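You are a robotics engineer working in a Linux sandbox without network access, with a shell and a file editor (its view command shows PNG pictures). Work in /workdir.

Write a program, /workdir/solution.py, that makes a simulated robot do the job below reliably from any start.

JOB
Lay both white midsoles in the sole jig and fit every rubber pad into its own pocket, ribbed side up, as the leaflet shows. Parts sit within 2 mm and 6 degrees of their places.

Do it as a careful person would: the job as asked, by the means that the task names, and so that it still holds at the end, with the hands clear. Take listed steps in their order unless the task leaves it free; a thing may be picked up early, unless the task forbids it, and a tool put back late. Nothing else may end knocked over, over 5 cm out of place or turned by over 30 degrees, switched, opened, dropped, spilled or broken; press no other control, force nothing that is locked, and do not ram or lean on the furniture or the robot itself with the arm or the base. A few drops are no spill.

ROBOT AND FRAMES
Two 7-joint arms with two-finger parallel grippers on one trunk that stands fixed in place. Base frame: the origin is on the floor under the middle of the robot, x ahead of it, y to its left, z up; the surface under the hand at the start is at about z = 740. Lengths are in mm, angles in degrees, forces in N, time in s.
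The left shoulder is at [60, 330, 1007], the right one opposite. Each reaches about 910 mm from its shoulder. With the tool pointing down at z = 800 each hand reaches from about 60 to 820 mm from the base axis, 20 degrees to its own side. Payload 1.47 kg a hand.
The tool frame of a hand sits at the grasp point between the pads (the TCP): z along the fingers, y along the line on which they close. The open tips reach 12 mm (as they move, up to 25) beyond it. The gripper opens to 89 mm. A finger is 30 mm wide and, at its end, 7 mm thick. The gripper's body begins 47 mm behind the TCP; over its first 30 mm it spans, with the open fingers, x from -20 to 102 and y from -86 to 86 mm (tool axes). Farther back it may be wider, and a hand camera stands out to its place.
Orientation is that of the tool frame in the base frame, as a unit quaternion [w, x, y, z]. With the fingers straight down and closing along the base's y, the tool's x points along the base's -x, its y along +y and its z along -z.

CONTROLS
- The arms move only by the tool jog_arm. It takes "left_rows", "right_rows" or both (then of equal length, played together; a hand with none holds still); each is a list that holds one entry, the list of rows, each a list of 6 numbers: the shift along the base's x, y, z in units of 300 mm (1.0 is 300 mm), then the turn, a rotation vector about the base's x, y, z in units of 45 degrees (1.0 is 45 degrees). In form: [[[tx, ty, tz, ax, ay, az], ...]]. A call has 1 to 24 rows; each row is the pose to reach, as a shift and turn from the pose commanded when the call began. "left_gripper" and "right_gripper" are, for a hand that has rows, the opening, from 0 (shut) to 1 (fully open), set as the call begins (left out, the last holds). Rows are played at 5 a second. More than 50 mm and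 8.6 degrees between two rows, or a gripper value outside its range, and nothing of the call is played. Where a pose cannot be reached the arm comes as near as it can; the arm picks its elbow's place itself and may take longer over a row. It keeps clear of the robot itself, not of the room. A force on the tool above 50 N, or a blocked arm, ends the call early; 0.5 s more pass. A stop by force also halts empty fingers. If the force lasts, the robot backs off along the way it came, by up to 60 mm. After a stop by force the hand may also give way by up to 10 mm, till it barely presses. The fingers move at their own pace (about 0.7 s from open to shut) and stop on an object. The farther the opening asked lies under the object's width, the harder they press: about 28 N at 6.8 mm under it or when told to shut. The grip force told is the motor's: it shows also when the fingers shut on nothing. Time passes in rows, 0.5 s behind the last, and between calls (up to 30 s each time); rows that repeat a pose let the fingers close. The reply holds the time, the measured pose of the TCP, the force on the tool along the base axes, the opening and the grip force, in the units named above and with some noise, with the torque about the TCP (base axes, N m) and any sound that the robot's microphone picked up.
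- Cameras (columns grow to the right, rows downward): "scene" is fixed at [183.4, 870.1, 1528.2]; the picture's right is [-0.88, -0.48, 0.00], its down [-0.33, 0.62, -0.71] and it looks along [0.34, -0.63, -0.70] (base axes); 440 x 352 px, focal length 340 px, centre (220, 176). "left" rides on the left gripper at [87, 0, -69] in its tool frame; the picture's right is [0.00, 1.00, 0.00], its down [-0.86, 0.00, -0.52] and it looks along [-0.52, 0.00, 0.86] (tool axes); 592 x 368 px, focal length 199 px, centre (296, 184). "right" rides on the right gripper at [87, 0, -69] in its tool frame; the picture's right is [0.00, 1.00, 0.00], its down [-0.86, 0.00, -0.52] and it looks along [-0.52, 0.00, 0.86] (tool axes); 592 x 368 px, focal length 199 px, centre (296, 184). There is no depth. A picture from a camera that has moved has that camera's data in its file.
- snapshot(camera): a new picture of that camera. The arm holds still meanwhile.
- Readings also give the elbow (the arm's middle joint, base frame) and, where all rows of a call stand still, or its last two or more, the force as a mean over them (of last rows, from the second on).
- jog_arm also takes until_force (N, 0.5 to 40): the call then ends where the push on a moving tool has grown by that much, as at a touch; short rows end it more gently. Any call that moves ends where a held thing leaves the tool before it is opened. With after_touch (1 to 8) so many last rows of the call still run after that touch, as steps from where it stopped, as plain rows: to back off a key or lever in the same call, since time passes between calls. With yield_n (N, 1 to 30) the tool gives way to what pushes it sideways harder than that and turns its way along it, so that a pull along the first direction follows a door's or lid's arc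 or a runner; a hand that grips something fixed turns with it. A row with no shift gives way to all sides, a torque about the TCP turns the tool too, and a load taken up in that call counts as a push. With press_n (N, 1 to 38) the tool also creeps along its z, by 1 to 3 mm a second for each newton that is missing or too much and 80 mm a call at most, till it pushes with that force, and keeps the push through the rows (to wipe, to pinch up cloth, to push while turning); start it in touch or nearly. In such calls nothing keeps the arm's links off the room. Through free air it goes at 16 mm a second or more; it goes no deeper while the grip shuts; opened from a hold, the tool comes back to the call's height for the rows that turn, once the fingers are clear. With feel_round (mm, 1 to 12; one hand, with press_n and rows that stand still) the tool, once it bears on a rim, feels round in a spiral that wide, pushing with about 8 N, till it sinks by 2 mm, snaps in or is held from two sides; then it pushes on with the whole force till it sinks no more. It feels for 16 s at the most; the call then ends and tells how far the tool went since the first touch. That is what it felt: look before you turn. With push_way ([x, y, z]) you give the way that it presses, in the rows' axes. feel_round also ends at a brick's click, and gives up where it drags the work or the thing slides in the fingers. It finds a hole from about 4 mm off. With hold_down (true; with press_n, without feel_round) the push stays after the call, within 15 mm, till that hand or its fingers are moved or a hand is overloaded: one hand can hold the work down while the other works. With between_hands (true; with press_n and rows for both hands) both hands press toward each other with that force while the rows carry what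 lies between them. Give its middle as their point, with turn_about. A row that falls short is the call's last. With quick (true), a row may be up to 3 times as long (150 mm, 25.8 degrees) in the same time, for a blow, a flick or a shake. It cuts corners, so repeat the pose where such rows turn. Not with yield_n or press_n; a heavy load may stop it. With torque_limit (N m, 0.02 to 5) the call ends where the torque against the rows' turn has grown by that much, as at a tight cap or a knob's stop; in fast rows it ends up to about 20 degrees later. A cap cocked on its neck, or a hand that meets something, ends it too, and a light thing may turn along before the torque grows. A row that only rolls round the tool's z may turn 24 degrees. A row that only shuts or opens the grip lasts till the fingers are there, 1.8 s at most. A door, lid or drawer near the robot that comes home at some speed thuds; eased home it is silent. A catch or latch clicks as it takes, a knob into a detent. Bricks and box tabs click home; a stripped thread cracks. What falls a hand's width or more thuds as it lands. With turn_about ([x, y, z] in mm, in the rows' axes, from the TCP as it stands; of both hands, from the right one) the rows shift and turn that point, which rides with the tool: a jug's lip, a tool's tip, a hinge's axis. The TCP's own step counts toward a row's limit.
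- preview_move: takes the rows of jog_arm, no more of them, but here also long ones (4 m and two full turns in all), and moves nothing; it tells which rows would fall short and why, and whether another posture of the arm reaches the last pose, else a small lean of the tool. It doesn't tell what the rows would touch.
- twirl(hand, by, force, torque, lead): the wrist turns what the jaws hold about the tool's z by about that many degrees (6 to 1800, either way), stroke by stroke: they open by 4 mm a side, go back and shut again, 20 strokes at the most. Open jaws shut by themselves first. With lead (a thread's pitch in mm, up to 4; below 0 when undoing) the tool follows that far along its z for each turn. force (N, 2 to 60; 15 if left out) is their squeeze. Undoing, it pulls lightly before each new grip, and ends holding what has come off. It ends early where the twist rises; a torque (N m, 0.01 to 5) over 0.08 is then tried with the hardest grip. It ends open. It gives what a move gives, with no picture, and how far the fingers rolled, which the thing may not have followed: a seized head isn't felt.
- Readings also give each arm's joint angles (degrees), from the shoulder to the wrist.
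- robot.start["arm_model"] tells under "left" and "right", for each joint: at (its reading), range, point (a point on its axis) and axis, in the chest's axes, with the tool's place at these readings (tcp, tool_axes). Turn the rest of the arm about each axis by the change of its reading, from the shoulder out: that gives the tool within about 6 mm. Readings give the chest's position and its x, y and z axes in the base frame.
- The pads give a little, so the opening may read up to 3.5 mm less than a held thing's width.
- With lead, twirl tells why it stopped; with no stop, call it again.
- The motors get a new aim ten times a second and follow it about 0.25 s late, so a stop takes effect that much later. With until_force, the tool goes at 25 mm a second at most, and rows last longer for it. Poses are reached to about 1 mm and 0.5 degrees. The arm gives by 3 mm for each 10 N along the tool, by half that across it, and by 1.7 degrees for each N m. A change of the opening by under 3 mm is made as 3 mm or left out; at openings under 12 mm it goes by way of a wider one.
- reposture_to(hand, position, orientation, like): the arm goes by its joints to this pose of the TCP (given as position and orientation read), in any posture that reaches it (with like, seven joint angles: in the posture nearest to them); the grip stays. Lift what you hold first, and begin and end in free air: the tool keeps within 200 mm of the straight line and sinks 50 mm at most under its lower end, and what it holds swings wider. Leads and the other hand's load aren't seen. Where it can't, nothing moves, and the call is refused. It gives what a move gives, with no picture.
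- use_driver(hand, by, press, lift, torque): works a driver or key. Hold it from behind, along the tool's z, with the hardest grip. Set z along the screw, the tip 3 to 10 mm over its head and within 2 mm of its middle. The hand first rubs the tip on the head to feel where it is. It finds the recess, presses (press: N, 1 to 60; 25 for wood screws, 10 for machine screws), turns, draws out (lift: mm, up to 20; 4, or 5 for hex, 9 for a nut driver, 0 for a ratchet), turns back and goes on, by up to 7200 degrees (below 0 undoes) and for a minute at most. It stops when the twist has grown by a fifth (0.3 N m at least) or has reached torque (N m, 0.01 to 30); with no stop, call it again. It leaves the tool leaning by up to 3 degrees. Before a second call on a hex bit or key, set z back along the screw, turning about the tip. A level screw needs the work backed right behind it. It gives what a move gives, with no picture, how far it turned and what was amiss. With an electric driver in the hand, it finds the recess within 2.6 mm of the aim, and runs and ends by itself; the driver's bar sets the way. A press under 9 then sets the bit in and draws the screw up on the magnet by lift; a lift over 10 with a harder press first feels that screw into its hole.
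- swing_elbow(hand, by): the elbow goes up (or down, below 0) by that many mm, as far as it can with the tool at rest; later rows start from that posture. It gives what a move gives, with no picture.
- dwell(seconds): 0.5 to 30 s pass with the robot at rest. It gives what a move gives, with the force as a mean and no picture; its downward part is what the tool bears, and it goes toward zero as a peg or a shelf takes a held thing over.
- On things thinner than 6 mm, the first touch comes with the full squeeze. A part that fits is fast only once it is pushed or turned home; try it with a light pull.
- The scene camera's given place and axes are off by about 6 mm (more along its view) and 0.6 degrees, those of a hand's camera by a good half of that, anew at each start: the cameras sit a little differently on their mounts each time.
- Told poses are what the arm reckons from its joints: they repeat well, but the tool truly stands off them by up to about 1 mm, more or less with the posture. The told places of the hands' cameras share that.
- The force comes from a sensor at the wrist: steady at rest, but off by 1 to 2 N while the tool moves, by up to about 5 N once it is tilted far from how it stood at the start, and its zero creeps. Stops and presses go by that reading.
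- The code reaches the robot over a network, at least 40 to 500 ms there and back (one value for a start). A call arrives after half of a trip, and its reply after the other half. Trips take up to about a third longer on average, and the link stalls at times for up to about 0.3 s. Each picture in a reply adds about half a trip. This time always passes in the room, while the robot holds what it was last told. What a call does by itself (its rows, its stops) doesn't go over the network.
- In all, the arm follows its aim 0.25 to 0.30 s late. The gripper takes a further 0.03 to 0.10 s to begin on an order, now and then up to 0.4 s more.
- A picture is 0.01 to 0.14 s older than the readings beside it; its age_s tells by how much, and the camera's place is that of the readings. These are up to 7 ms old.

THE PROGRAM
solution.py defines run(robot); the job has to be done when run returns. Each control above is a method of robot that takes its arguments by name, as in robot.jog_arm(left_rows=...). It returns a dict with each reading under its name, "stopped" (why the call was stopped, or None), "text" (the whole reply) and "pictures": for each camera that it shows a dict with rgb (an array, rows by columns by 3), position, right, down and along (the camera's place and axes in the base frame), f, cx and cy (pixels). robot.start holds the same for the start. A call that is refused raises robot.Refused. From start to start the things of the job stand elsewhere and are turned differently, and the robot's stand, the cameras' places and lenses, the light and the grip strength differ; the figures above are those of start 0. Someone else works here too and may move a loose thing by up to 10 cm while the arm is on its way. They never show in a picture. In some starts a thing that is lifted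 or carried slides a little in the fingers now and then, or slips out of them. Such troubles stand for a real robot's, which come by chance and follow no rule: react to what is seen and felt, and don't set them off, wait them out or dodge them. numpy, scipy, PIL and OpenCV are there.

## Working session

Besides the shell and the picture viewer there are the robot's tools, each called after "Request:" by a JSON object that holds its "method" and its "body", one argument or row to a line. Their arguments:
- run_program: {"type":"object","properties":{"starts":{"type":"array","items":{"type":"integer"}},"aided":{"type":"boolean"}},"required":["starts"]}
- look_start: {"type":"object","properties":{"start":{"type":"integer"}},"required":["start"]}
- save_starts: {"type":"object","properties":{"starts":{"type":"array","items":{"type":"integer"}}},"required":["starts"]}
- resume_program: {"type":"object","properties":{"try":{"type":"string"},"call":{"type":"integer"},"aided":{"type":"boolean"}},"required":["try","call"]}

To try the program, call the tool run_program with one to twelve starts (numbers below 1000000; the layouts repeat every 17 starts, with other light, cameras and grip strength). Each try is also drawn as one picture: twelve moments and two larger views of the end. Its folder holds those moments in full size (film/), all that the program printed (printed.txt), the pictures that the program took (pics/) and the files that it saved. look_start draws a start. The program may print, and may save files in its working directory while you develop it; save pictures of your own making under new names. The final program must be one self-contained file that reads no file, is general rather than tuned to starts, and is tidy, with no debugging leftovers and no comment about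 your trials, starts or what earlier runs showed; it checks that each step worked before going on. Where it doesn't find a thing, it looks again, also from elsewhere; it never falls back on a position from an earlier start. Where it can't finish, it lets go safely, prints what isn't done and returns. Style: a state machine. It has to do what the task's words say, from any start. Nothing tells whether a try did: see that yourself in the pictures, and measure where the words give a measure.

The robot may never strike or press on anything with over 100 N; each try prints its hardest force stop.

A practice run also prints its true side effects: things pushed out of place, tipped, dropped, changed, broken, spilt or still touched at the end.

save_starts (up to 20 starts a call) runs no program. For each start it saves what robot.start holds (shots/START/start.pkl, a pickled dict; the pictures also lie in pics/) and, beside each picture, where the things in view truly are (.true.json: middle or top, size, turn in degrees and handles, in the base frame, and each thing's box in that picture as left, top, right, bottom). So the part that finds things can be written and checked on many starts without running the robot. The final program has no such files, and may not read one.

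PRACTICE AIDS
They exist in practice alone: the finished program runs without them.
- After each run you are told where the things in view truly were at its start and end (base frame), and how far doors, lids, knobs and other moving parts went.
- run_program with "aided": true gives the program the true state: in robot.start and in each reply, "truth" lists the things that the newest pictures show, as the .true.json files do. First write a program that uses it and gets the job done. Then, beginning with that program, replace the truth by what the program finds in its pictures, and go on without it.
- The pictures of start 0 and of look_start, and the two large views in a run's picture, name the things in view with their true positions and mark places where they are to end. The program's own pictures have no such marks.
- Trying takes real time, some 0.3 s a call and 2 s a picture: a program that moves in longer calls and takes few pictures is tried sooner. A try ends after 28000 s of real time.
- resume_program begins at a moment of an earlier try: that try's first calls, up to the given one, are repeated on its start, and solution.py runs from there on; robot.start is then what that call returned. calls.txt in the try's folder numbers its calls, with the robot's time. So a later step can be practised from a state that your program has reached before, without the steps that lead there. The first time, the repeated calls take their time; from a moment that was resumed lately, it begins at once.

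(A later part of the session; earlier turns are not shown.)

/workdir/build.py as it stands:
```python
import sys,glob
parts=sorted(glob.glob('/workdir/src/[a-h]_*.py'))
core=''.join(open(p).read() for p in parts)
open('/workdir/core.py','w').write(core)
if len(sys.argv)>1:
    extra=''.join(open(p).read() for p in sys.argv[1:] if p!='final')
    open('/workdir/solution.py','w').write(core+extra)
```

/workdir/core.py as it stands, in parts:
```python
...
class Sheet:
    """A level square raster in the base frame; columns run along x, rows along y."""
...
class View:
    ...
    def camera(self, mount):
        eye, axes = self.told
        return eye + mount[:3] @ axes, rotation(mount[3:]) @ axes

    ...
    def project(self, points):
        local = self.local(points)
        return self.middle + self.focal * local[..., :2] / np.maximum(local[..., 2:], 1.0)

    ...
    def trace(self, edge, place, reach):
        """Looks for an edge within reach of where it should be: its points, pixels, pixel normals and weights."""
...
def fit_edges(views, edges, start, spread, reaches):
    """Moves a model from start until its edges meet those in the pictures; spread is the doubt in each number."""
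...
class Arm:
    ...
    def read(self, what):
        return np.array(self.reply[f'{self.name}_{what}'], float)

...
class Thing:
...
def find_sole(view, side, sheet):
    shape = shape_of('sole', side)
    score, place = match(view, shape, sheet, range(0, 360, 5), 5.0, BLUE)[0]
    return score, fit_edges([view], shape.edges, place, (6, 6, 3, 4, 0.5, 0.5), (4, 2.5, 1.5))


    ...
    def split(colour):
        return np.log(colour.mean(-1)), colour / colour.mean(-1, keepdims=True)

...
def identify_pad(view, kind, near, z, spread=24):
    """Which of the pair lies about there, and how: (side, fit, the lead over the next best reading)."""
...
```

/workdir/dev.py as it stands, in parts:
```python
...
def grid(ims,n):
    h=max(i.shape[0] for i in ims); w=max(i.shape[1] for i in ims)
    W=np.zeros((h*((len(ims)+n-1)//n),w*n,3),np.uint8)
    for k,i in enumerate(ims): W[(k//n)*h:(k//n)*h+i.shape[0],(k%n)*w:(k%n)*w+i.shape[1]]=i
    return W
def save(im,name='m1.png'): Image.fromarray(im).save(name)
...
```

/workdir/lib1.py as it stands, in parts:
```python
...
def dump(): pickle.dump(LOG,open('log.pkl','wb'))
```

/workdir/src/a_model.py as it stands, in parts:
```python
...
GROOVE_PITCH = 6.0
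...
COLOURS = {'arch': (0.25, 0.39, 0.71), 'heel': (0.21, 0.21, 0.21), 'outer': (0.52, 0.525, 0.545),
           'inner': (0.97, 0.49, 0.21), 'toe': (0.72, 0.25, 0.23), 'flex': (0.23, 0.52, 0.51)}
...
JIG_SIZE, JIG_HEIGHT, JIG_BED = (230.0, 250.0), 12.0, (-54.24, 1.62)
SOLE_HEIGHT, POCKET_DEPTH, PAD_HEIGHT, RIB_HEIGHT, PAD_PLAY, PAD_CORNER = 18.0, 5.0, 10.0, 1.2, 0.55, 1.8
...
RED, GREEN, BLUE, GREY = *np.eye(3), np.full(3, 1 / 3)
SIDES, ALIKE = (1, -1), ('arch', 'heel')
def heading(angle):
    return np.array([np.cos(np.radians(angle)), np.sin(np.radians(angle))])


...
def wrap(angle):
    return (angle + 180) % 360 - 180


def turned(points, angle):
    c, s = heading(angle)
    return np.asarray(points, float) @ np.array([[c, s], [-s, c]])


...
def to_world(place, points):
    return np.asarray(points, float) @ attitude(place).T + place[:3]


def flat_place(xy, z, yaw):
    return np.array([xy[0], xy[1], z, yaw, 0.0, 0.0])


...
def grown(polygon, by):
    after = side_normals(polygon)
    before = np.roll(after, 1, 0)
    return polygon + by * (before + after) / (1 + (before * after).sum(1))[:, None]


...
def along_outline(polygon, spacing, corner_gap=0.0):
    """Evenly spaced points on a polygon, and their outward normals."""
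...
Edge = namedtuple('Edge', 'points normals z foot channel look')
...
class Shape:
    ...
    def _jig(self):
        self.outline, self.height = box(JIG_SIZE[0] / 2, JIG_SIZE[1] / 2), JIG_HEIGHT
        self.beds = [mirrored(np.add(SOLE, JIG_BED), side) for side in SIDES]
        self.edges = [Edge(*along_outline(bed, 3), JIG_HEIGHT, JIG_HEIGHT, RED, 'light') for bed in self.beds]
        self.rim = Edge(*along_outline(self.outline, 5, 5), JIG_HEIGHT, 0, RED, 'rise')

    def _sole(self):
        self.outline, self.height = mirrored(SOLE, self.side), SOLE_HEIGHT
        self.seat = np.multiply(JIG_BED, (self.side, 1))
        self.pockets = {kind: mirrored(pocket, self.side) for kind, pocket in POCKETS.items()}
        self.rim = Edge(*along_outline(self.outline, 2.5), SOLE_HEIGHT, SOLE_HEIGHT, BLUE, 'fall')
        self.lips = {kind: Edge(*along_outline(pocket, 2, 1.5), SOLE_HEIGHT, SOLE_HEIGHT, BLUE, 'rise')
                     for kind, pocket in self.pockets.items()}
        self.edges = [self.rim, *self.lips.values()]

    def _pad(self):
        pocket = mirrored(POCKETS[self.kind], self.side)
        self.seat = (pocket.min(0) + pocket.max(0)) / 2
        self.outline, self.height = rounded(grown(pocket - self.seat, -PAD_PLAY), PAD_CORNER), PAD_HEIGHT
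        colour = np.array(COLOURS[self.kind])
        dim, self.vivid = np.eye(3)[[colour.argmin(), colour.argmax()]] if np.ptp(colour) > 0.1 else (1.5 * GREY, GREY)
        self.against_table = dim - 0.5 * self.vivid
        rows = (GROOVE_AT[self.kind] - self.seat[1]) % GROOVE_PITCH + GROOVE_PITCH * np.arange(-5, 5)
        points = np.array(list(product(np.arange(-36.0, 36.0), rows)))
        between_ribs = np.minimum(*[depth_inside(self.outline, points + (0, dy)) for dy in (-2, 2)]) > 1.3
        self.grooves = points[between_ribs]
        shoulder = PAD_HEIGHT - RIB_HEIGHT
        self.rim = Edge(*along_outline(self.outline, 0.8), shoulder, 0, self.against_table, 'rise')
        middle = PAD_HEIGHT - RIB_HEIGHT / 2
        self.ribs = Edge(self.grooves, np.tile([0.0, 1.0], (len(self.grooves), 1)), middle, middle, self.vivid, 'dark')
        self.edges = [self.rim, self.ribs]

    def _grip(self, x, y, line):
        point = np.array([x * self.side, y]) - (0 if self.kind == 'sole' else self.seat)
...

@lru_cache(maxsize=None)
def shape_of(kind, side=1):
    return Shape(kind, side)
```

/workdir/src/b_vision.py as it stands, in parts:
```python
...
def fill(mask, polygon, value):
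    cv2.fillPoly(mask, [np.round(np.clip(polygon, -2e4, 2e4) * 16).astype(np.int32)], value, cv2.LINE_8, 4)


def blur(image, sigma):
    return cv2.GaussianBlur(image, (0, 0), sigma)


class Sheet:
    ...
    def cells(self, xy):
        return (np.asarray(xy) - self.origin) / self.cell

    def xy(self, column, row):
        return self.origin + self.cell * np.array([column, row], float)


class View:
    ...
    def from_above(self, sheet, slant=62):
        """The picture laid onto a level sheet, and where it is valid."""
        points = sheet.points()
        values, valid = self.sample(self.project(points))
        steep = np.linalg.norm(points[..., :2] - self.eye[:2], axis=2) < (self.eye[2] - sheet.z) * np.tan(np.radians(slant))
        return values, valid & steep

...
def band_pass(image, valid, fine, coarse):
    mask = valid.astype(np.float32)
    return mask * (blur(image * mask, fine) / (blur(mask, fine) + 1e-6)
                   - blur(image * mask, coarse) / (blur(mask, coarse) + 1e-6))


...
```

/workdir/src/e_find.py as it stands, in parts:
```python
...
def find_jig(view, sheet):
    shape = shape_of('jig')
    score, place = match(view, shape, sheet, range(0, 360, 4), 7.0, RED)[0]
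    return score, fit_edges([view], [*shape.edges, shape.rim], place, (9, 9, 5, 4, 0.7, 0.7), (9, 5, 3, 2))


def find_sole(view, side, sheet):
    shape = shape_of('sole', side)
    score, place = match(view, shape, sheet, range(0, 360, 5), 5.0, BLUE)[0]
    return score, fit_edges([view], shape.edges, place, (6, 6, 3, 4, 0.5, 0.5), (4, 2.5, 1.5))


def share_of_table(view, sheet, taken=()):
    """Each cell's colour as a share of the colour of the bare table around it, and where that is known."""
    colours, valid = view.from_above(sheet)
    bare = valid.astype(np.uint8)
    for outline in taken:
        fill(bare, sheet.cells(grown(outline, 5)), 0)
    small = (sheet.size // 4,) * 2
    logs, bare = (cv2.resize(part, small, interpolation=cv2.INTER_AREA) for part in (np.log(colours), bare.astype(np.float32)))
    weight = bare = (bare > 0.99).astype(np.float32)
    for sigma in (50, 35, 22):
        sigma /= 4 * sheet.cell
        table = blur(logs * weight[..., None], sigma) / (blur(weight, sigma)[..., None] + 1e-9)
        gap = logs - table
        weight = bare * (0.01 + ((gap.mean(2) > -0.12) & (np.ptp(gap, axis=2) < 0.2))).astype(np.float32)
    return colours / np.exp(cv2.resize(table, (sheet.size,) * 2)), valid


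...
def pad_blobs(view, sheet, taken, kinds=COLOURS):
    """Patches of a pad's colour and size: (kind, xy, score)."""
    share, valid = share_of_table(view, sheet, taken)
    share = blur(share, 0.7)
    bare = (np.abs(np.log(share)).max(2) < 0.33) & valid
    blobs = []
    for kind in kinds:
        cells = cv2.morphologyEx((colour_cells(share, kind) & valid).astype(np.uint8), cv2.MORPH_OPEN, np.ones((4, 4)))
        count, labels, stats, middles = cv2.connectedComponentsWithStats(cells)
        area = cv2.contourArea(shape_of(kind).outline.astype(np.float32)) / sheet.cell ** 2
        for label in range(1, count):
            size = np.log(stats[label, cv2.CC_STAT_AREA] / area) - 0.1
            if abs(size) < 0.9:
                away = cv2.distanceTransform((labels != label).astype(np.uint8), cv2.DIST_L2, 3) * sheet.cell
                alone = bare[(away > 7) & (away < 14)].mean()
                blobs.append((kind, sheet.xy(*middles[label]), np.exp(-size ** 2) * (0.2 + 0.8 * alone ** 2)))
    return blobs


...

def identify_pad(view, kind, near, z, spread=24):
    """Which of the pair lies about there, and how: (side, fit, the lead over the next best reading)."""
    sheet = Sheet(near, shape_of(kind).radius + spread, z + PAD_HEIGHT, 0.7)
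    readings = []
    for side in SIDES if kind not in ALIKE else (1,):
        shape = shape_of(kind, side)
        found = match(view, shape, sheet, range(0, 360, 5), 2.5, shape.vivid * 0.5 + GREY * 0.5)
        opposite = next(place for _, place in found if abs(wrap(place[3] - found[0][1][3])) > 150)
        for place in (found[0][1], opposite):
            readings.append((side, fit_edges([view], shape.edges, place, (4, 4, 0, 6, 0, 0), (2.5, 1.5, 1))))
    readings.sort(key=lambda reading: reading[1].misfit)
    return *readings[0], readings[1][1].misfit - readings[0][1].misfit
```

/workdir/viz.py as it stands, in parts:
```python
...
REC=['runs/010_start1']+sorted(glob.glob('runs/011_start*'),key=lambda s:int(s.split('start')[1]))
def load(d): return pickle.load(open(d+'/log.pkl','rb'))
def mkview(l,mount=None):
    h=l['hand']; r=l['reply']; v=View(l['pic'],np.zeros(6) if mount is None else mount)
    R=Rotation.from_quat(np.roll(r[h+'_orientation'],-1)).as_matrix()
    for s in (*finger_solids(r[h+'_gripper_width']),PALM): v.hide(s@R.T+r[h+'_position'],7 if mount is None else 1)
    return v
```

```bash
cd /workdir && cat >> src/e_find.py <<'EOF'


def calibrate_mount(views, places, table):
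    """How a camera sits on its mount, from pictures of the jig taken with the wrist turned different ways.

    Returns the mount, the jig's place and the typical gap in pixels that is left.
    """
    shape = shape_of('jig')
    traces = [[np.concatenate(part) for part in zip(*(view.trace(edge, place, 1.5) for edge in shape.edges))]
              for view, place in zip(views, places)]

    def gaps(guess):
        jig, parts = flat_place(guess[6:], table, guess[8]), []
        for view, (points, pixels, across, weight, _) in zip(views, traces):
            view.eye, view.axes = view.camera(guess[:6])
            parts.append(((view.project(to_world(jig, points)) - pixels) * across).sum(1) * np.sqrt(weight))
        return np.concatenate([*parts, guess[:6] / (2, 2, 4, 0.4, 0.4, 0.4)])

    result = least_squares(gaps, np.r_[np.zeros(6), places[0][:2], places[0][3]], loss='soft_l1', f_scale=0.7)
    return result.x[:6], flat_place(result.x[6:], table, result.x[8]), float(np.median(np.abs(result.fun)))
EOF
python build.py; cat > t8.py <<'EOF'
from viz import *
import time,sys
np.set_printoptions(linewidth=200,suppress=True,precision=2)
M={}
for d in REC:
    D=load(d); T=D['things']; tj=[t for t in T if t['name']=='sole jig']
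    sh=shape_of('jig')
    for h in('left','right'):
        V=[mkview(l) for l in D['log'] if l['tag']=='jig' and l['hand']==h]
        F=[max((fit_edges([v],[*sh.edges,sh.rim],flat_place(t['centre'],740,t['yaw']),(9,9,5,4,.7,.7),(9,5,3,2,1.5)) for t in tj),key=lambda f:f.quality) for v in V]
        m,j,g=calibrate_mount(V,[f.place for f in F],740.)
        print(d[5:],h,[round(f.quality,2) for f in F],m,j[[0,1,3]],round(g,2),[(t['centre'][:2],t['yaw']) for t in tj]); M[d,h]=m
pickle.dump(M,open('mounts.pkl','wb'))
EOF
python t8.py
```

```text
010_start1 left [1.0, 0.91, 0.97, 0.93] [-1.51  3.68 -0.65  0.27  0.12  0.09] [590.59   9.21 -90.06] 0.17 [([590.0, 10.0], -90.0)]
010_start1 right [0.98, 0.91, 0.97, 0.91] [-1.02 -1.55 -0.72  0.29  0.04  0.01] [590.03   9.55 -90.13] 0.14 [([590.0, 10.0], -90.0)]
011_start0 left [0.98, 0.97, 0.97, 0.96] [ 0.59  2.18  2.22 -0.03 -0.14 -0.04] [590.65 159.12 -89.97] 0.14 [([590.0, 160.0], -90.0)]
011_start0 right [0.98, 0.91, 0.97, 0.95] [ 3.03 -1.01 10.09 -0.07  0.04 -0.37] [592.04 159.76 -90.13] 0.16 [([590.0, 160.0], -90.0)]
011_start2 left [0.98, 0.92, 0.97, 0.96] [-1.56 -2.73 -5.8   0.3   0.32  0.06] [590.8  109.03 -89.82] 0.14 [([590.0, 110.0], -90.0)]
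011_start2 right [0.98, 0.91, 0.98, 0.93] [-0.13 -0.47 -2.5  -0.42 -0.21 -0.24] [590.22 110.64 -90.1 ] 0.17 [([590.0, 110.0], -90.0)]
011_start3 left [0.94, 0.89, 0.97, 0.95] [ 0.76  2.2   1.12 -0.03  0.09  0.09] [590.61 159.84 -90.17] 0.14 [([590.0, 160.0], -90.0)]
011_start3 right [0.96, 0.9, 0.95, 0.89] [-0.41 -1.62  3.22  0.25 -0.21  0.05] [590.44 160.18 -89.98] 0.16 [([590.0, 160.0], -90.0)]
011_start4 left [0.99, 0.9, 0.96, 0.95] [ 4.06  0.27 -4.38 -0.07  0.26  0.64] [590.3  -39.45 -89.29] 0.18 [([590.0, -40.0], -90.0)]
011_start4 right [0.97, 0.92, 0.97, 0.92] [ 1.33 -0.78  4.27  0.01  0.09  0.15] [590.77 -40.7  -89.86] 0.16 [([590.0, -40.0], -90.0)]
011_start5 left [0.99, 0.91, 0.97, 0.94] [0.69 1.11 3.87 0.25 0.17 0.17] [590.54 -40.19 -90.51] 0.15 [([590.0, -40.0], -90.0)]
011_start5 right [0.98, 0.91, 0.97, 0.93] [ 0.04 -0.93 -4.53 -0.31 -0.05 -0.05] [590.27 -40.1  -90.22] 0.14 [([590.0, -40.0], -90.0)]
011_start6 left [0.91, 0.98, 0.95, 0.97] [-2.22  0.45 11.42 -0.08  0.2   0.08] [ 627.31  129.6  -174.17] 0.14 [([627.0, 130.0], -174.0)]
011_start6 right [0.91, 0.93, 0.9, 0.96] [ 1.25 -3.83 -6.01  0.02 -0.16  0.17] [ 626.84  130.27 -174.21] 0.17 [([627.0, 130.0], -174.0)]
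011_start8 left [0.98, 0.92, 0.97, 0.94] [ 0.68  3.45  6.38 -0.44  0.18  0.06] [640.31  60.38 -90.03] 0.16 [([640.0, 60.0], -90.0)]
011_start8 right [0.97, 0.91, 0.98, 0.92] [ 0.2  -0.36 10.01 -0.12 -0.11 -0.17] [641.    59.99 -90.13] 0.17 [([640.0, 60.0], -90.0)]
011_start9 left [0.98, 0.9, 0.99, 0.94] [-0.26 -0.29  2.22  0.52  0.12  0.  ] [589.51 -40.66 -90.14] 0.15 [([590.0, -40.0], -90.0)]
011_start9 right [0.96, 0.91, 0.98, 0.93] [-0.89 -4.86 -7.74 -0.06 -0.35 -0.13] [590.32 -40.91 -90.21] 0.14 [([590.0, -40.0], -90.0)]
011_start11 left [0.99, 0.89, 0.94, 0.93] [-0.39 -2.64  0.12  0.3   0.2   0.04] [590.79 -41.06 -90.28] 0.14 [([590.0, -40.0], -90.0)]
011_start11 right [0.96, 0.93, 0.97, 0.92] [-1.9   1.51  6.6  -0.07  0.23  0.06] [590.18 -39.78 -90.39] 0.14 [([590.0, -40.0], -90.0)]
011_start13 left [0.98, 0.92, 0.97, 0.92] [-0.65  1.51 -1.34  0.1   0.1   0.03] [639.12   9.81 -90.04] 0.13 [([640.0, 10.0], -90.0)]
011_start13 right [0.98, 0.91, 0.98, 0.93] [-0.61 -0.43 -2.89  0.17  0.15  0.07] [640.89  10.53 -89.92] 0.17 [([640.0, 10.0], -90.0)]
011_start14 left [0.99, 0.91, 0.98, 0.94] [-1.29  0.91 -3.18 -0.03  0.11  0.11] [590.04  60.57 -89.6 ] 0.15 [([590.0, 60.0], -90.0)]
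011_start14 right [0.95, 0.9, 0.98, 0.91] [-1.78 -1.28  2.87 -0.36 -0.18 -0.15] [590.91  59.29 -90.13] 0.16 [([590.0, 60.0], -90.0)]
011_start16 left [0.99, 0.9, 0.97, 0.94] [ 2.11 -4.52 -0.48  0.13 -0.11 -0.01] [589.53  59.67 -89.92] 0.14 [([590.0, 60.0], -90.0)]
011_start16 right [0.98, 0.91, 0.98, 0.93] [-1.25 -1.4  -2.97  0.26 -0.08 -0.06] [590.25  59.51 -90.16] 0.15 [([590.0, 60.0], -90.0)]
```

```bash
cd /workdir && cat > t9.py <<'EOF'
from viz import *
import time,sys
np.set_printoptions(linewidth=200,suppress=True,precision=2)
M=pickle.load(open('mounts.pkl','rb')); rng=np.random.default_rng(0); R=[]
t0=time.time()
for d in REC:
    D=load(d)
    for l in D['log']:
        if isinstance(l['tag'],str): continue
        name,c,yaw=l['tag']; kind=name.split()[0]
        v=mkview(l,M[d,l['hand']]); near=np.array(c[:2])+rng.uniform(-9,9,2)
        if name=='midsole':
            r=sorted([(find_sole(v,s,Sheet(near,135,758,1.5))[1],s) for s in SIDES],key=lambda x:-x[0].quality)
            f=r[0][0]; print(d[5:],'sole',round(f.quality,2),round(r[1][0].quality,2),f.count,f.place[:3]-[*c[:2],740],round(wrap(f.place[3]-yaw),1)); continue
        if kind not in COLOURS: continue
        s,f,lead=identify_pad(v,kind,near,740.)
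        sh=shape_of(kind,s); mid=(sh.outline.min(0)+sh.outline.max(0))/2
        e=f.place[:2]+turned(mid,f.place[3])-c[:2]; ey=wrap(f.place[3]-yaw)
        ribs=fit_edges([v],[sh.ribs],f.place,[0]*6,()).quality
        slant=np.degrees(np.arctan2(np.linalg.norm(v.eye[:2]-c[:2]),v.eye[2]-750))
        R.append((kind,f.quality,f.misfit,lead,*e,ey,ribs,slant))
        if np.abs(e).max()>1.5 or abs(ey)>2.5 or lead<.08 or f.quality<.85: print(d[5:],kind,c[:2],s,'q',round(f.quality,2),'mis',round(f.misfit,2),'lead',round(lead,2),e,round(ey,1),'ribs',round(ribs,2),'slant',int(slant))
print(time.time()-t0)
for k in COLOURS:
    a=np.array([r[1:] for r in R if r[0]==k]); print(k,len(a),'min',a.min(0),'max',a.max(0))
EOF
python t9.py
```

```text
010_start1 inner [442.0, 354.0] -1 q 0.43 mis 0.53 lead 0.04 [ 0.18 -5.32] 1.2 ribs 0.72 slant 7
010_start1 sole 0.97 0.22 573 [ 0.33 -0.39 -0.22] 0.3
010_start1 sole 0.95 0.3 574 [-0.33 -0.1  -0.36] -0.1
010_start1 inner [619.0, -333.0] 1 q 0.67 mis 0.45 lead 0.02 [0.68 1.89] 179.9 ribs 1.0 slant 9
010_start1 flex [704.0, -361.0] 1 q 0.72 mis 0.29 lead 0.05 [2.17 2.58] -179.9 ribs 0.77 slant 10
010_start1 outer [755.0, -11.0] -1 q 0.74 mis 0.33 lead 0.04 [ 3.64 -2.04] 179.3 ribs 0.94 slant 9
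011_start0 flex [322.0, 522.0] -1 q 0.95 mis 0.06 lead 0.1 [ 0.67 -1.5 ] -0.3 ribs 0.86 slant 7
011_start0 sole 1.0 0.28 573 [ 0.34 -1.34  0.05] 0.1
011_start0 sole 0.98 0.29 574 [ 1.11 -1.4  -0.1 ] -0.2
011_start0 outer [778.0, -110.0] -1 q 0.83 mis 0.28 lead 0.18 [ 0.72 -0.89] 0.5 ribs 0.97 slant 7
011_start0 inner [855.0, -191.0] 1 q 0.53 mis 0.47 lead 0.03 [ 4.19 -9.24] -1.0 ribs 0.82 slant 7
011_start2 inner [380.0, 127.0] 1 q 0.6 mis 0.45 lead 0.02 [-2.41  4.64] -0.5 ribs 0.91 slant 10
011_start2 sole 0.99 0.28 573 [-0.07 -1.05 -0.23] 0.2
011_start2 toe [600.0, 543.0] 1 q 0.58 mis 0.42 lead 0.06 [ -3.77 -11.85] -0.0 ribs 0.83 slant 10
011_start2 inner [750.0, 424.0] -1 q 0.59 mis 0.46 lead 0.01 [-3.35  4.42] -180.0 ribs 0.84 slant 10
011_start2 sole 0.97 0.28 574 [ 0.1   0.07 -0.04] -0.2
011_start3 inner [448.0, 589.0] -1 q 0.51 mis 0.49 lead 0.05 [ 2.13 -4.18] 2.1 ribs 0.79 slant 7
011_start3 sole 0.97 0.24 573 [ 0.32  0.35 -0.2 ] -0.2
011_start3 outer [425.0, -147.0] -1 q 0.69 mis 0.36 lead 0.09 [ 2.41 -2.43] 180.0 ribs 0.93 slant 8
011_start3 arch [494.0, -136.0] 1 q 0.59 mis 0.52 lead 0.22 [3.15 0.58] 179.3 ribs 0.95 slant 8
011_start3 sole 0.92 0.17 574 [-0.24  0.06 -0.23] 0.1
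011_start3 inner [812.0, -92.0] 1 q 0.56 mis 0.56 lead 0.01 [ 7.1  -0.18] 179.2 ribs 0.88 slant 8
011_start4 sole 0.99 0.26 573 [-0.76  1.02  0.23] 1.2
011_start4 arch [679.0, 314.0] 1 q 0.52 mis 0.55 lead 0.04 [-5.06  4.72] 1.6 ribs 0.83 slant 9
011_start4 inner [793.0, 248.0] -1 q 0.49 mis 0.47 lead 0.04 [1.99 7.01] 1.0 ribs 0.89 slant 8
011_start4 inner [584.0, -337.0] 1 q 0.56 mis 0.5 lead 0.07 [-2.36  5.69] -179.5 ribs 0.85 slant 8
011_start4 sole 0.97 0.32 574 [-0.08 -0.5  -0.54] -0.4
011_start5 toe [421.0, 334.0] -1 q 0.49 mis 0.5 lead 0.05 [12.01  2.99] 0.1 ribs 0.73 slant 7
011_start5 sole 0.99 0.31 573 [ 0.59 -0.63 -0.2 ] -0.3
011_start5 arch [767.0, 377.0] 1 q 0.74 mis 0.33 lead 0.2 [ 4.44 -1.96] -0.6 ribs 0.91 slant 7
011_start5 inner [410.0, -355.0] -1 q 0.53 mis 0.46 lead 0.02 [-4.01  4.47] 179.7 ribs 0.82 slant 9
011_start5 sole 0.99 0.23 574 [-0.25  0.14 -0.34] -0.2
011_start6 sole 1.0 0.26 573 [-0.16 -0.56 -0.41] -0.1
011_start6 inner [506.0, 452.0] -1 q 0.53 mis 0.43 lead 0.02 [-4.02  5.14] 179.8 ribs 0.82 slant 6
011_start6 arch [765.0, 412.0] 1 q 0.74 mis 0.32 lead 0.13 [ 2.83 -1.74] 0.5 ribs 0.91 slant 6
011_start6 inner [564.0, -261.0] -1 q 0.58 mis 0.55 lead 0.0 [0.4  0.22] -179.7 ribs 0.95 slant 11
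011_start6 sole 0.94 0.3 574 [55.43 16.88 -0.42] -2.8
011_start8 sole 0.99 0.25 573 [ 0.28  0.45 -0.21] 0.2
011_start8 inner [831.0, 408.0] -1 q 0.54 mis 0.41 lead 0.01 [1.86 6.55] 0.6 ribs 0.9 slant 5
011_start8 sole 0.99 0.24 574 [ 0.49 -0.55 -0.11] -0.5
011_start8 flex [659.0, -199.0] 1 q 0.68 mis 0.33 lead 0.14 [3.75 2.05] 179.5 ribs 0.76 slant 7
011_start8 inner [786.0, -211.0] -1 q 0.6 mis 0.48 lead 0.14 [ 1.25 -0.31] -179.9 ribs 0.97 slant 7
011_start9 sole 0.99 0.25 573 [-0.67 -0.8  -0.09] 0.3
011_start9 inner [640.0, 267.0] -1 q 0.64 mis 0.45 lead 0.13 [ 2.58 -5.76] 0.3 ribs 0.72 slant 8
011_start9 heel [382.0, -54.0] 1 q 0.81 mis 0.21 lead 0.34 [ 0.79 -0.85] 0.3 ribs 0.8 slant 12
011_start9 sole 0.96 0.32 574 [-0.42 -0.33 -0.13] -0.3
011_start9 inner [620.0, -305.0] -1 q 0.51 mis 0.61 lead 0.01 [ 4.65 -1.4 ] 1.4 ribs 0.88 slant 12
011_start11 heel [390.0, 42.0] 1 q 0.94 mis 0.07 lead 0.47 [ 0.8  -1.56] -0.2 ribs 0.99 slant 9
011_start11 sole 0.99 0.22 573 [ 0.12 -0.64 -0.33] -0.1
011_start11 arch [705.0, 132.0] 1 q 0.54 mis 0.53 lead 0.04 [ 3.02 -4.42] -179.9 ribs 0.93 slant 9
011_start11 inner [803.0, 237.0] -1 q 0.53 mis 0.45 lead 0.14 [-5.34  0.22] -0.1 ribs 0.83 slant 9
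011_start11 heel [506.0, -414.0] 1 q 0.85 mis 0.15 lead 0.36 [0.01 1.15] -0.9 ribs 0.93 slant 7
011_start11 sole 0.99 0.22 574 [-51.78  14.36  -0.1 ] -0.3
011_start11 outer [664.0, -279.0] -1 q 0.85 mis 0.24 lead 0.04 [-0.17  0.62] -0.4 ribs 1.0 slant 7
011_start11 inner [901.0, -300.0] 1 q 0.56 mis 0.46 lead 0.07 [-5.22 -2.6 ] -1.2 ribs 0.85 slant 7
011_start13 sole 0.95 0.28 573 [-1.97  0.12 -0.35] 0.0
011_start13 toe [582.0, 429.0] 1 q 1.0 mis 0.03 lead 0.55 [-1.57  0.06] 0.4 ribs 1.0 slant 7
011_start13 inner [891.0, 371.0] 1 q 0.5 mis 0.6 lead 0.04 [-1.07 -7.01] 0.7 ribs 0.84 slant 6
011_start13 outer [437.0, -357.0] -1 q 0.82 mis 0.19 lead 0.1 [0.61 0.64] 0.5 ribs 0.85 slant 9
011_start13 outer [476.0, 5.0] 1 q 0.83 mis 0.27 lead 0.23 [0.43 0.12] -0.5 ribs 1.0 slant 9
011_start13 sole 0.98 0.18 574 [ 0.42  0.54 -0.5 ] -0.0
011_start13 inner [903.0, -229.0] 1 q 0.84 mis 0.27 lead 0.25 [2.08 0.71] 179.6 ribs 0.98 slant 2
011_start14 outer [582.0, 409.0] 1 q 0.63 mis 0.49 lead 0.04 [ 1.71 -4.3 ] -179.5 ribs 0.87 slant 9
011_start14 sole 0.99 0.25 573 [-0.36  0.47 -0.26] 0.8
011_start14 arch [878.0, 301.0] 1 q 0.61 mis 0.55 lead 0.08 [-2.23  0.88] 0.7 ribs 0.96 slant 6
011_start14 outer [449.0, -160.0] -1 q 0.68 mis 0.36 lead 0.04 [-2.53  1.49] 179.6 ribs 0.96 slant 8
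011_start14 sole 0.96 0.27 574 [ 0.11 -0.53 -0.33] 0.2
011_start16 arch [481.0, 372.0] 1 q 0.74 mis 0.28 lead 0.28 [ 1.12 -3.7 ] 0.5 ribs 0.91 slant 10
011_start16 sole 0.99 0.26 573 [-0.85 -0.47 -0.36] 0.5
011_start16 inner [709.0, 389.0] -1 q 0.55 mis 0.37 lead 0.12 [-7.33  0.24] 179.8 ribs 0.88 slant 10
011_start16 toe [810.0, 387.0] -1 q 0.5 mis 0.49 lead 0.15 [9.75 1.7 ] 0.8 ribs 0.84 slant 10
011_start16 sole 0.94 0.28 574 [-0.32 -0.4  -0.13] -0.1
011_start16 inner [682.0, -243.0] 1 q 0.63 mis 0.46 lead 0.08 [5.91 0.12] -0.8 ribs 0.92 slant 9
138.8508801460266
arch 26 min [   0.52    0.01    0.04   -5.06   -4.42 -179.89    0.83    6.07] max [  1.     0.55   0.56   4.44   4.72 179.33   1.    12.4 ]
heel 26 min [ 0.81  0.05  0.34 -1.48 -1.56 -0.9   0.74  5.12] max [ 0.99  0.21  0.51  0.91  1.42  1.32  0.99 12.61]
outer 26 min [   0.63    0.08    0.04   -2.53   -4.3  -179.48    0.84    6.31] max [  0.97   0.49   0.41   3.64   1.49 179.95   1.    12.63]
inner 26 min [   0.43    0.02    0.     -7.33   -9.24 -179.97    0.72    3.  ] max [  1.     0.61   0.49   7.1    7.01 179.89   1.    12.28]
toe 26 min [  0.49   0.02   0.05  -3.77 -11.85  -0.91   0.73   2.96] max [ 1.    0.5   0.56 12.01  2.99  1.4   1.   12.15]
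flex 26 min [   0.68    0.02    0.05   -1.32   -1.5  -179.93    0.76    6.49] max [  1.     0.33   0.37   3.75   2.58 179.51   1.    12.29]
```

```bash
cd /workdir && python - <<'EOF'
import re
p='src/b_vision.py'; s=open(p).read()
old=s[s.index('@lru_cache(maxsize=None)\ndef pattern'):]
new='''@lru_cache(maxsize=None)
def pattern(shape, cell, coarse):
    """How a part looks from above after band_pass, and the area that counts; drawn four times finer."""
    sheet = Sheet((0, 0), shape.radius + 4 * coarse, 0, cell / 4)
    image, area = np.zeros((2, sheet.size, sheet.size), np.float32)
    for polygon, shade in shape.shades:
        fill(image, sheet.cells(polygon), shade)
    fill(area, sheet.cells(shape.outline), 1)
    area = cv2.dilate(area, cv2.getStructuringElement(cv2.MORPH_ELLIPSE, (2 * int(1.2 * coarse / sheet.cell) + 1,) * 2))
    return (blur(image, 3.5) - blur(image, coarse / sheet.cell)) * area, area


def match(image, valid, shape, sheet, yaws, coarse):
    """Slides and turns a part's pattern over an image on the sheet: (score, place) for each yaw, the best first."""
    image = np.clip(band_pass(image.astype(np.float32), valid, 0.7, coarse / sheet.cell), -0.25, 0.25)
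    fine, area = pattern(shape, sheet.cell, coarse)
    half = int((shape.radius + 1.5 * coarse) / sheet.cell)
    results = []
    for yaw in yaws:
        c, s = 4 * heading(yaw)
        warp = np.array([[c, s, len(fine) // 2 - half * (c + s)], [-s, c, len(fine) // 2 - half * (c - s)]])
        kernel, support = (cv2.warpAffine(part, warp, (2 * half + 1,) * 2, flags=cv2.INTER_LINEAR | cv2.WARP_INVERSE_MAP)
                           for part in (fine, area))
        energy = cv2.filter2D(image ** 2 + 1e-4, -1, support, borderType=cv2.BORDER_CONSTANT)
        score = cv2.filter2D(image, -1, kernel, borderType=cv2.BORDER_CONSTANT)
        score /= np.sqrt(np.maximum(energy, 1e-4 * support.sum()) * (kernel ** 2).sum())
        _, best, _, cell = cv2.minMaxLoc(score)
        results.append((best, flat_place(sheet.xy(*cell), sheet.z - shape.height, yaw)))
    return sorted(results, key=lambda result: -result[0])
'''
s=s.replace(old,new); open(p,'w').write(s)

p='src/a_model.py'; s=open(p).read()
s=s.replace('''        self.rim = Edge(*along_outline(self.outline, 5, 5), JIG_HEIGHT, 0, RED, 'rise')
''','''        self.rim = Edge(*along_outline(self.outline, 5, 5), JIG_HEIGHT, 0, RED, 'rise')
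        self.shades = [(self.outline, -0.5), *((grown(bed, by), by / 1.8) for bed in self.beds for by in (0.9, -0.9))]
''')
s=s.replace('''        self.edges = [self.rim, *self.lips.values()]
''','''        self.edges = [self.rim, *self.lips.values()]
        self.shades = [(self.outline, 0.4), *((pocket, -0.2) for pocket in self.pockets.values())]
''')
s=s.replace('''        self.edges = [self.rim, self.ribs]
''','''        self.edges = [self.rim, self.ribs]
        self.shades = [(self.outline, -0.5)]
''')
s=s.replace('''        self.grooves = points[between_ribs]
''','''        grooves = points[between_ribs]
''').replace("Edge(self.grooves, np.tile([0.0, 1.0], (len(self.grooves), 1))","Edge(grooves, np.tile([0.0, 1.0], (len(grooves), 1))")
open(p,'w').write(s)

p='src/e_find.py'; s=open(p).read()
s=s.replace('''    score, place = match(view, shape, sheet, range(0, 360, 4), 7.0, RED)[0]
''','''    colours, valid = view.from_above(sheet)
    score, place = match(np.log(colours @ RED), valid, shape, sheet, range(0, 360, 4), 7.0)[0]
''')
s=s.replace('''    score, place = match(view, shape, sheet, range(0, 360, 5), 5.0, BLUE)[0]
''','''    colours, valid = view.from_above(sheet)
    score, place = match(np.log(colours @ BLUE), valid, shape, sheet, range(0, 360, 5), 5.0)[0]
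''')
old=s[s.index('def identify_pad'):s.index('def calibrate_mount')]
new='''def rib_direction(image, core, cell):
    """The yaw (up to half a turn) of the ribs within the core, and how strongly they show."""
    rows, columns = np.nonzero(core)
    shade = band_pass(image, core, 0.5, 2.5 / cell)[core]
    yaws = np.arange(0.0, 180, 2)
    phases = np.column_stack([columns, rows]) @ np.array([heading(yaw + 90) for yaw in yaws]).T * cell / GROOVE_PITCH
    strength = np.abs(shade @ np.exp(2j * np.pi * phases)) / len(shade)
    return yaws[strength.argmax()], strength.max()


def identify_pad(view, kind, near, z):
    """Which of the pair lies there, and how: the readings (side, fit), the best first, and how its ribs show."""
    sheet = Sheet(near, shape_of(kind).radius + 16, z + PAD_HEIGHT, 0.7)
    colours, valid = view.from_above(sheet)
    middle = valid & (np.linalg.norm(sheet.points()[..., :2] - near, axis=2) < 6)
    if not middle.any():
        return [], 0.0
    gap = np.log(colours / np.median(colours[middle], 0))
    unlike = np.minimum(np.abs(blur(gap, 1.0).mean(2) + 0.05) + np.ptp(gap, axis=2), 0.6)
    core = cv2.erode(cv2.morphologyEx((valid & (unlike < 0.3)).astype(np.uint8), cv2.MORPH_CLOSE, np.ones((4, 4))),
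                     np.ones((5, 5))) > 0
    if core.sum() < 100:
        return [], 0.0
    yaw, ribs = rib_direction(np.log(colours @ shape_of(kind).vivid).astype(np.float32), core, sheet.cell)
    readings = []
    for side in SIDES if kind not in ALIKE else (1,):
        shape = shape_of(kind, side)
        for _, place in match(unlike, valid, shape, sheet, (yaw, yaw - 180), 6.0):
            readings.append((side, fit_edges([view], shape.edges, place, (3, 3, 0, 4, 0, 0), (2.5, 1.5, 1))))
    return sorted(readings, key=lambda reading: reading[1].misfit), ribs


'''
s=s.replace(old,new); open(p,'w').write(s)
EOF
python build.py; cat > t9.py <<'EOF'
from viz import *
import time,sys
np.set_printoptions(linewidth=200,suppress=True,precision=2)
M=pickle.load(open('mounts.pkl','rb')); rng=np.random.default_rng(0); R=[]
t0=time.time()
for d in REC:
    D=load(d)
    for l in D['log']:
        if isinstance(l['tag'],str): continue
        name,c,yaw=l['tag']; kind=name.split()[0]
        v=mkview(l,M[d,l['hand']]); near=np.array(c[:2])+rng.uniform(-9,9,2)
        if kind not in COLOURS: continue
        B=pad_blobs(v,Sheet(near,110,748,1.5),(),[kind]); B=[b for b in B if np.linalg.norm(b[1]-near)<30]
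        if not B: print(d[5:],kind,c,'no blob'); continue
        b=max(B,key=lambda b:b[2])
        rd,ribs=identify_pad(v,kind,b[1],740.)
        s,f=rd[0]; lead=rd[1][1].misfit-f.misfit
        sh=shape_of(kind,s); mid=(sh.outline.min(0)+sh.outline.max(0))/2
        e=f.place[:2]+turned(mid,f.place[3])-c[:2]; ey=wrap(f.place[3]-yaw)
        slant=np.degrees(np.arctan2(np.linalg.norm(v.eye[:2]-c[:2]),v.eye[2]-750))
        R.append((kind,f.quality,f.misfit,lead,*e,ey,ribs,slant,b[2]))
        if np.abs(e).max()>1.7 or abs(ey)>2.5 or lead<.08 or f.quality<.8: print(d[5:],kind,c[:2],s,'q',round(f.quality,2),'mis',round(f.misfit,2),'lead',round(lead,2),e,round(ey,1),'ribs',round(ribs,2),'slant',int(slant))
print(time.time()-t0)
for k in COLOURS:
    a=np.array([r[1:] for r in R if r[0]==k]); print(k,len(a),'min',a.min(0),'max',a.max(0))
EOF
python t9.py
```

```text
Traceback (most recent call last):
  File "/workdir/t9.py", line 17, in <module>
    s,f=rd[0]; lead=rd[1][1].misfit-f.misfit
        ~~^^^
IndexError: list index out of range
```

```bash
cd /workdir && sed -i "s/        s,f=rd\[0\]; lead/        if not rd: print(d[5:],kind,c,'none',b); continue\n        s,f=rd[0]; lead/" t9.py && python t9.py
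```

```text
010_start1 inner [619.0, -333.0, 745.0] none ('inner', array([ 621.08, -331.21]), np.float64(0.9384718940056468))
010_start1 flex [704.0, -361.0, 745.0] none ('flex', array([ 704.71, -359.8 ]), np.float64(0.8671938259529591))
010_start1 outer [755.0, -11.0, 745.0] no blob
011_start0 inner [855.0, -191.0, 745.0] none ('inner', array([ 858.68, -190.41]), np.float64(0.9694039577005823))
011_start2 outer [757.0, -161.0, 745.0] no blob
011_start2 toe [893.0, -174.0, 745.0] none ('toe', array([ 893.65, -172.17]), np.float64(0.7445993683783065))
011_start3 outer [355.0, 389.0] 1 q 0.65 mis 0.41 lead 0.09 [-2.29 -1.46] -0.3 ribs 0.1 slant 8
011_start3 outer [425.0, -147.0] 1 q 0.56 mis 0.56 lead 0.02 [4.95 4.54] 0.4 ribs 0.1 slant 8
011_start4 outer [343.0, -134.0, 745.0] no blob
011_start4 inner [584.0, -337.0, 745.0] none ('inner', array([ 585.35, -336.17]), np.float64(0.9624525073341791))
011_start5 inner [676.0, 155.0, 745.0] none ('inner', array([677.3 , 156.16]), np.float64(0.9797750776197671))
011_start5 outer [685.0, 385.0] 1 q 0.7 mis 0.34 lead 0.06 [1.81 1.9 ] -179.7 ribs 0.1 slant 8
011_start8 outer [772.0, -147.0, 745.0] no blob
011_start9 inner [640.0, 267.0, 745.0] none ('inner', array([641.03, 267.27]), np.float64(0.9674416894404433))
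011_start11 outer [408.0, 271.0] 1 q 0.58 mis 0.5 lead 0.03 [ 0.49 -0.39] -179.7 ribs 0.09 slant 9
011_start11 outer [664.0, -279.0] 1 q 0.53 mis 0.54 lead 0.01 [-0.21  6.19] 179.5 ribs 0.09 slant 7
011_start13 inner [903.0, -229.0, 745.0] none ('inner', array([ 907.07, -226.51]), np.float64(0.9358545502144522))
011_start14 outer [449.0, -160.0] 1 q 0.55 mis 0.5 lead 0.08 [4.16 3.99] 179.9 ribs 0.09 slant 8
011_start16 inner [682.0, -243.0, 745.0] none ('inner', array([ 684.06, -243.38]), np.float64(0.9568173108293728))
011_start16 outer [756.0, -270.0, 745.0] no blob
15.21088719367981
arch 26 min [ 0.96  0.01  0.55 -1.13 -1.07 -0.63  0.07  6.07  0.87] max [ 1.    0.06  1.07  0.97  0.97  1.18  0.12 12.4   0.99]
heel 26 min [ 0.81  0.05  0.3  -1.48 -1.56 -0.88  0.12  5.12  0.9 ] max [ 0.99  0.21  0.93  0.91  1.41  1.34  0.24 12.61  0.98]
outer 21 min [   0.53    0.08    0.01   -2.29   -1.46 -179.74    0.07    6.31    0.66] max [  0.97   0.56   0.46   4.95   6.19 179.86   0.12  12.63   1.  ]
inner 19 min [ 0.94  0.02  0.19 -1.07 -1.61 -0.99  0.04  5.98  0.78] max [ 1.    0.08  0.26  1.12  1.37  0.89  0.12 12.28  0.98]
toe 25 min [ 0.95  0.02  0.33 -1.57 -1.24 -0.9   0.07  2.96  0.42] max [ 1.    0.08  0.51  1.2   0.99  1.41  0.12 12.15  0.97]
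flex 25 min [ 0.92  0.02  0.08 -1.32 -1.51 -0.76  0.09  6.49  0.76] max [ 1.    0.1   0.16  0.86  0.85  0.68  0.15 12.29  0.99]
```

```bash
cd /workdir && cat > v9.py <<'EOF'
from viz import *
M=pickle.load(open('mounts.pkl','rb'))
want=[('010_start1',619),('010_start1',704),('010_start1',755),('011_start2',757),('011_start2',893),('011_start3',355),('011_start3',425),('011_start4',343),('011_start5',685),('011_start8',772),('011_start11',408),('011_start11',664),('011_start14',449),('011_start16',756),('011_start13',903)]
ims=[]
for d,x in want:
    d='runs/'+d; D=load(d)
    for l in D['log']:
        if isinstance(l['tag'],str) or l['tag'][1][0]!=x: continue
        v=mkview(l,M[d,l['hand']]); col,val=v.from_above(Sheet(l['tag'][1],70,748,0.5))
        ims.append(np.clip(col*1.3*(0.5+0.5*val[...,None]),0,255).astype(np.uint8))
dev.save(dev.grid(ims,5))
EOF
python v9.py
```

```text
(no output)
```

View /workdir/m1.png

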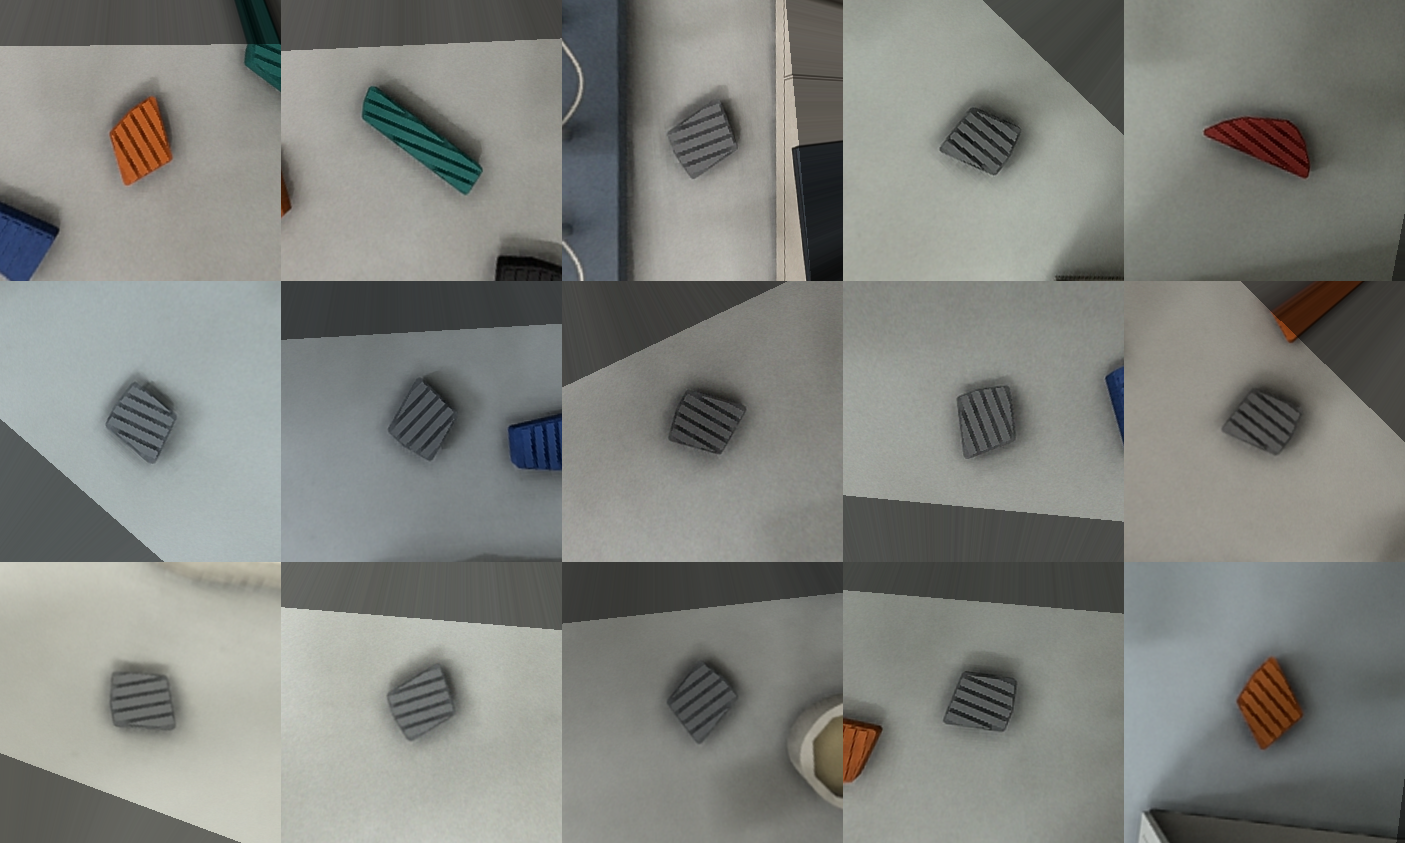

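```bash
cd /workdir && python - <<'EOF'
p='src/e_find.py'; s=open(p).read()
s=s.replace("    share = blur(share, 0.7)\n","    share = blur(share, 1.8 / sheet.cell)\n")
old=s[s.index("    gap = np.log(colours / np.median"):s.index("    if core.sum() < 100")]
new='''    smooth = cv2.morphologyEx(blur(colours, 0.7), cv2.MORPH_CLOSE, cv2.getStructuringElement(cv2.MORPH_ELLIPSE, (7, 7)))
    own = np.median(smooth[middle], 0)
    unlike = np.minimum(np.linalg.norm(smooth - own, axis=2) / np.linalg.norm(own), 0.5)
    core = cv2.erode((valid & (unlike < 0.2)).astype(np.uint8), np.ones((5, 5))) > 0
'''
s=s.replace(old,new).replace("(yaw, yaw - 180), 6.0)","(yaw, yaw - 180), 3.0)")
open(p,'w').write(s)
EOF
python build.py; python t9.py
```

```text
010_start1 outer [755.0, -11.0] -1 q 0.56 mis 0.54 lead 0.04 [-1.92 -5.4 ] 0.7 ribs 0.07 slant 9
011_start2 outer [757.0, -161.0] -1 q 0.7 mis 0.34 lead 0.15 [-3.18 -1.4 ] 179.6 ribs 0.18 slant 9
011_start3 outer [355.0, 389.0] 1 q 0.65 mis 0.42 lead 0.08 [-2.23 -1.43] -0.3 ribs 0.11 slant 8
011_start3 outer [425.0, -147.0] 1 q 0.5 mis 0.63 lead 0.03 [3.27 4.94] 178.5 ribs 0.1 slant 8
011_start4 outer [379.0, 161.0] 1 q 0.64 mis 0.49 lead 0.04 [-1.98 -1.17] 0.5 ribs 0.1 slant 9
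011_start4 outer [343.0, -134.0, 745.0] no blob
011_start5 outer [685.0, 385.0] 1 q 0.68 mis 0.35 lead 0.06 [1.91 2.07] -179.8 ribs 0.1 slant 8
011_start5 outer [819.0, -301.0] -1 q 0.51 mis 0.6 lead 0.04 [-4.41 -2.8 ] 1.0 ribs 0.08 slant 9
011_start8 outer [650.0, 384.0] 1 q 0.69 mis 0.33 lead 0.17 [ 0.05 -5.02] 179.8 ribs 0.09 slant 6
011_start8 outer [772.0, -147.0] -1 q 0.68 mis 0.4 lead 0.08 [-2.91 -1.6 ] -179.6 ribs 0.15 slant 7
011_start11 outer [408.0, 271.0] 1 q 0.57 mis 0.49 lead 0.04 [ 2.62 -6.73] -179.5 ribs 0.09 slant 9
011_start11 outer [664.0, -279.0] -1 q 0.58 mis 0.53 lead 0.04 [-3.2  -4.58] -0.3 ribs 0.09 slant 7
011_start14 outer [582.0, 409.0] 1 q 0.69 mis 0.42 lead 0.05 [-3.32 -1.35] 0.4 ribs 0.09 slant 9
011_start14 outer [449.0, -160.0] 1 q 0.65 mis 0.43 lead 0.06 [-0.06 -1.32] -0.5 ribs 0.1 slant 8
011_start16 outer [439.0, 268.0] 1 q 0.72 mis 0.32 lead 0.03 [-1.01  2.69] -179.4 ribs 0.07 slant 10
011_start16 outer [756.0, -270.0] -1 q 0.66 mis 0.38 lead 0.07 [-3.12 -0.94] 179.7 ribs 0.17 slant 9
18.543193340301514
arch 26 min [ 0.96  0.01  0.48 -1.13 -1.07 -0.63  0.08  6.07  0.9 ] max [ 1.    0.06  1.03  0.97  0.97  1.18  0.17 12.4   0.98]
heel 26 min [ 0.81  0.05  0.22 -1.48 -1.56 -0.88  0.12  5.12  0.89] max [ 0.99  0.21  0.42  0.91  1.41  1.34  0.26 12.61  0.97]
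outer 25 min [   0.5     0.08    0.03   -4.41   -6.73 -179.84    0.07    6.31    0.82] max [  0.97   0.63   0.35   3.27   4.94 179.76   0.18  12.63   1.  ]
inner 26 min [ 0.94  0.01  0.2  -1.07 -1.61 -0.99  0.07  3.    0.79] max [ 1.    0.08  0.26  1.62  1.37  0.9   0.15 12.28  0.97]
toe 26 min [ 0.95  0.02  0.33 -1.57 -1.24 -0.89  0.08  2.96  0.49] max [ 1.    0.07  0.49  1.2   0.98  1.41  0.15 12.15  0.94]
flex 26 min [ 0.91  0.02  0.08 -1.32 -1.51 -0.77  0.08  6.49  0.79] max [ 1.    0.09  0.16  0.85  0.85  0.68  0.2  12.29  0.98]
```

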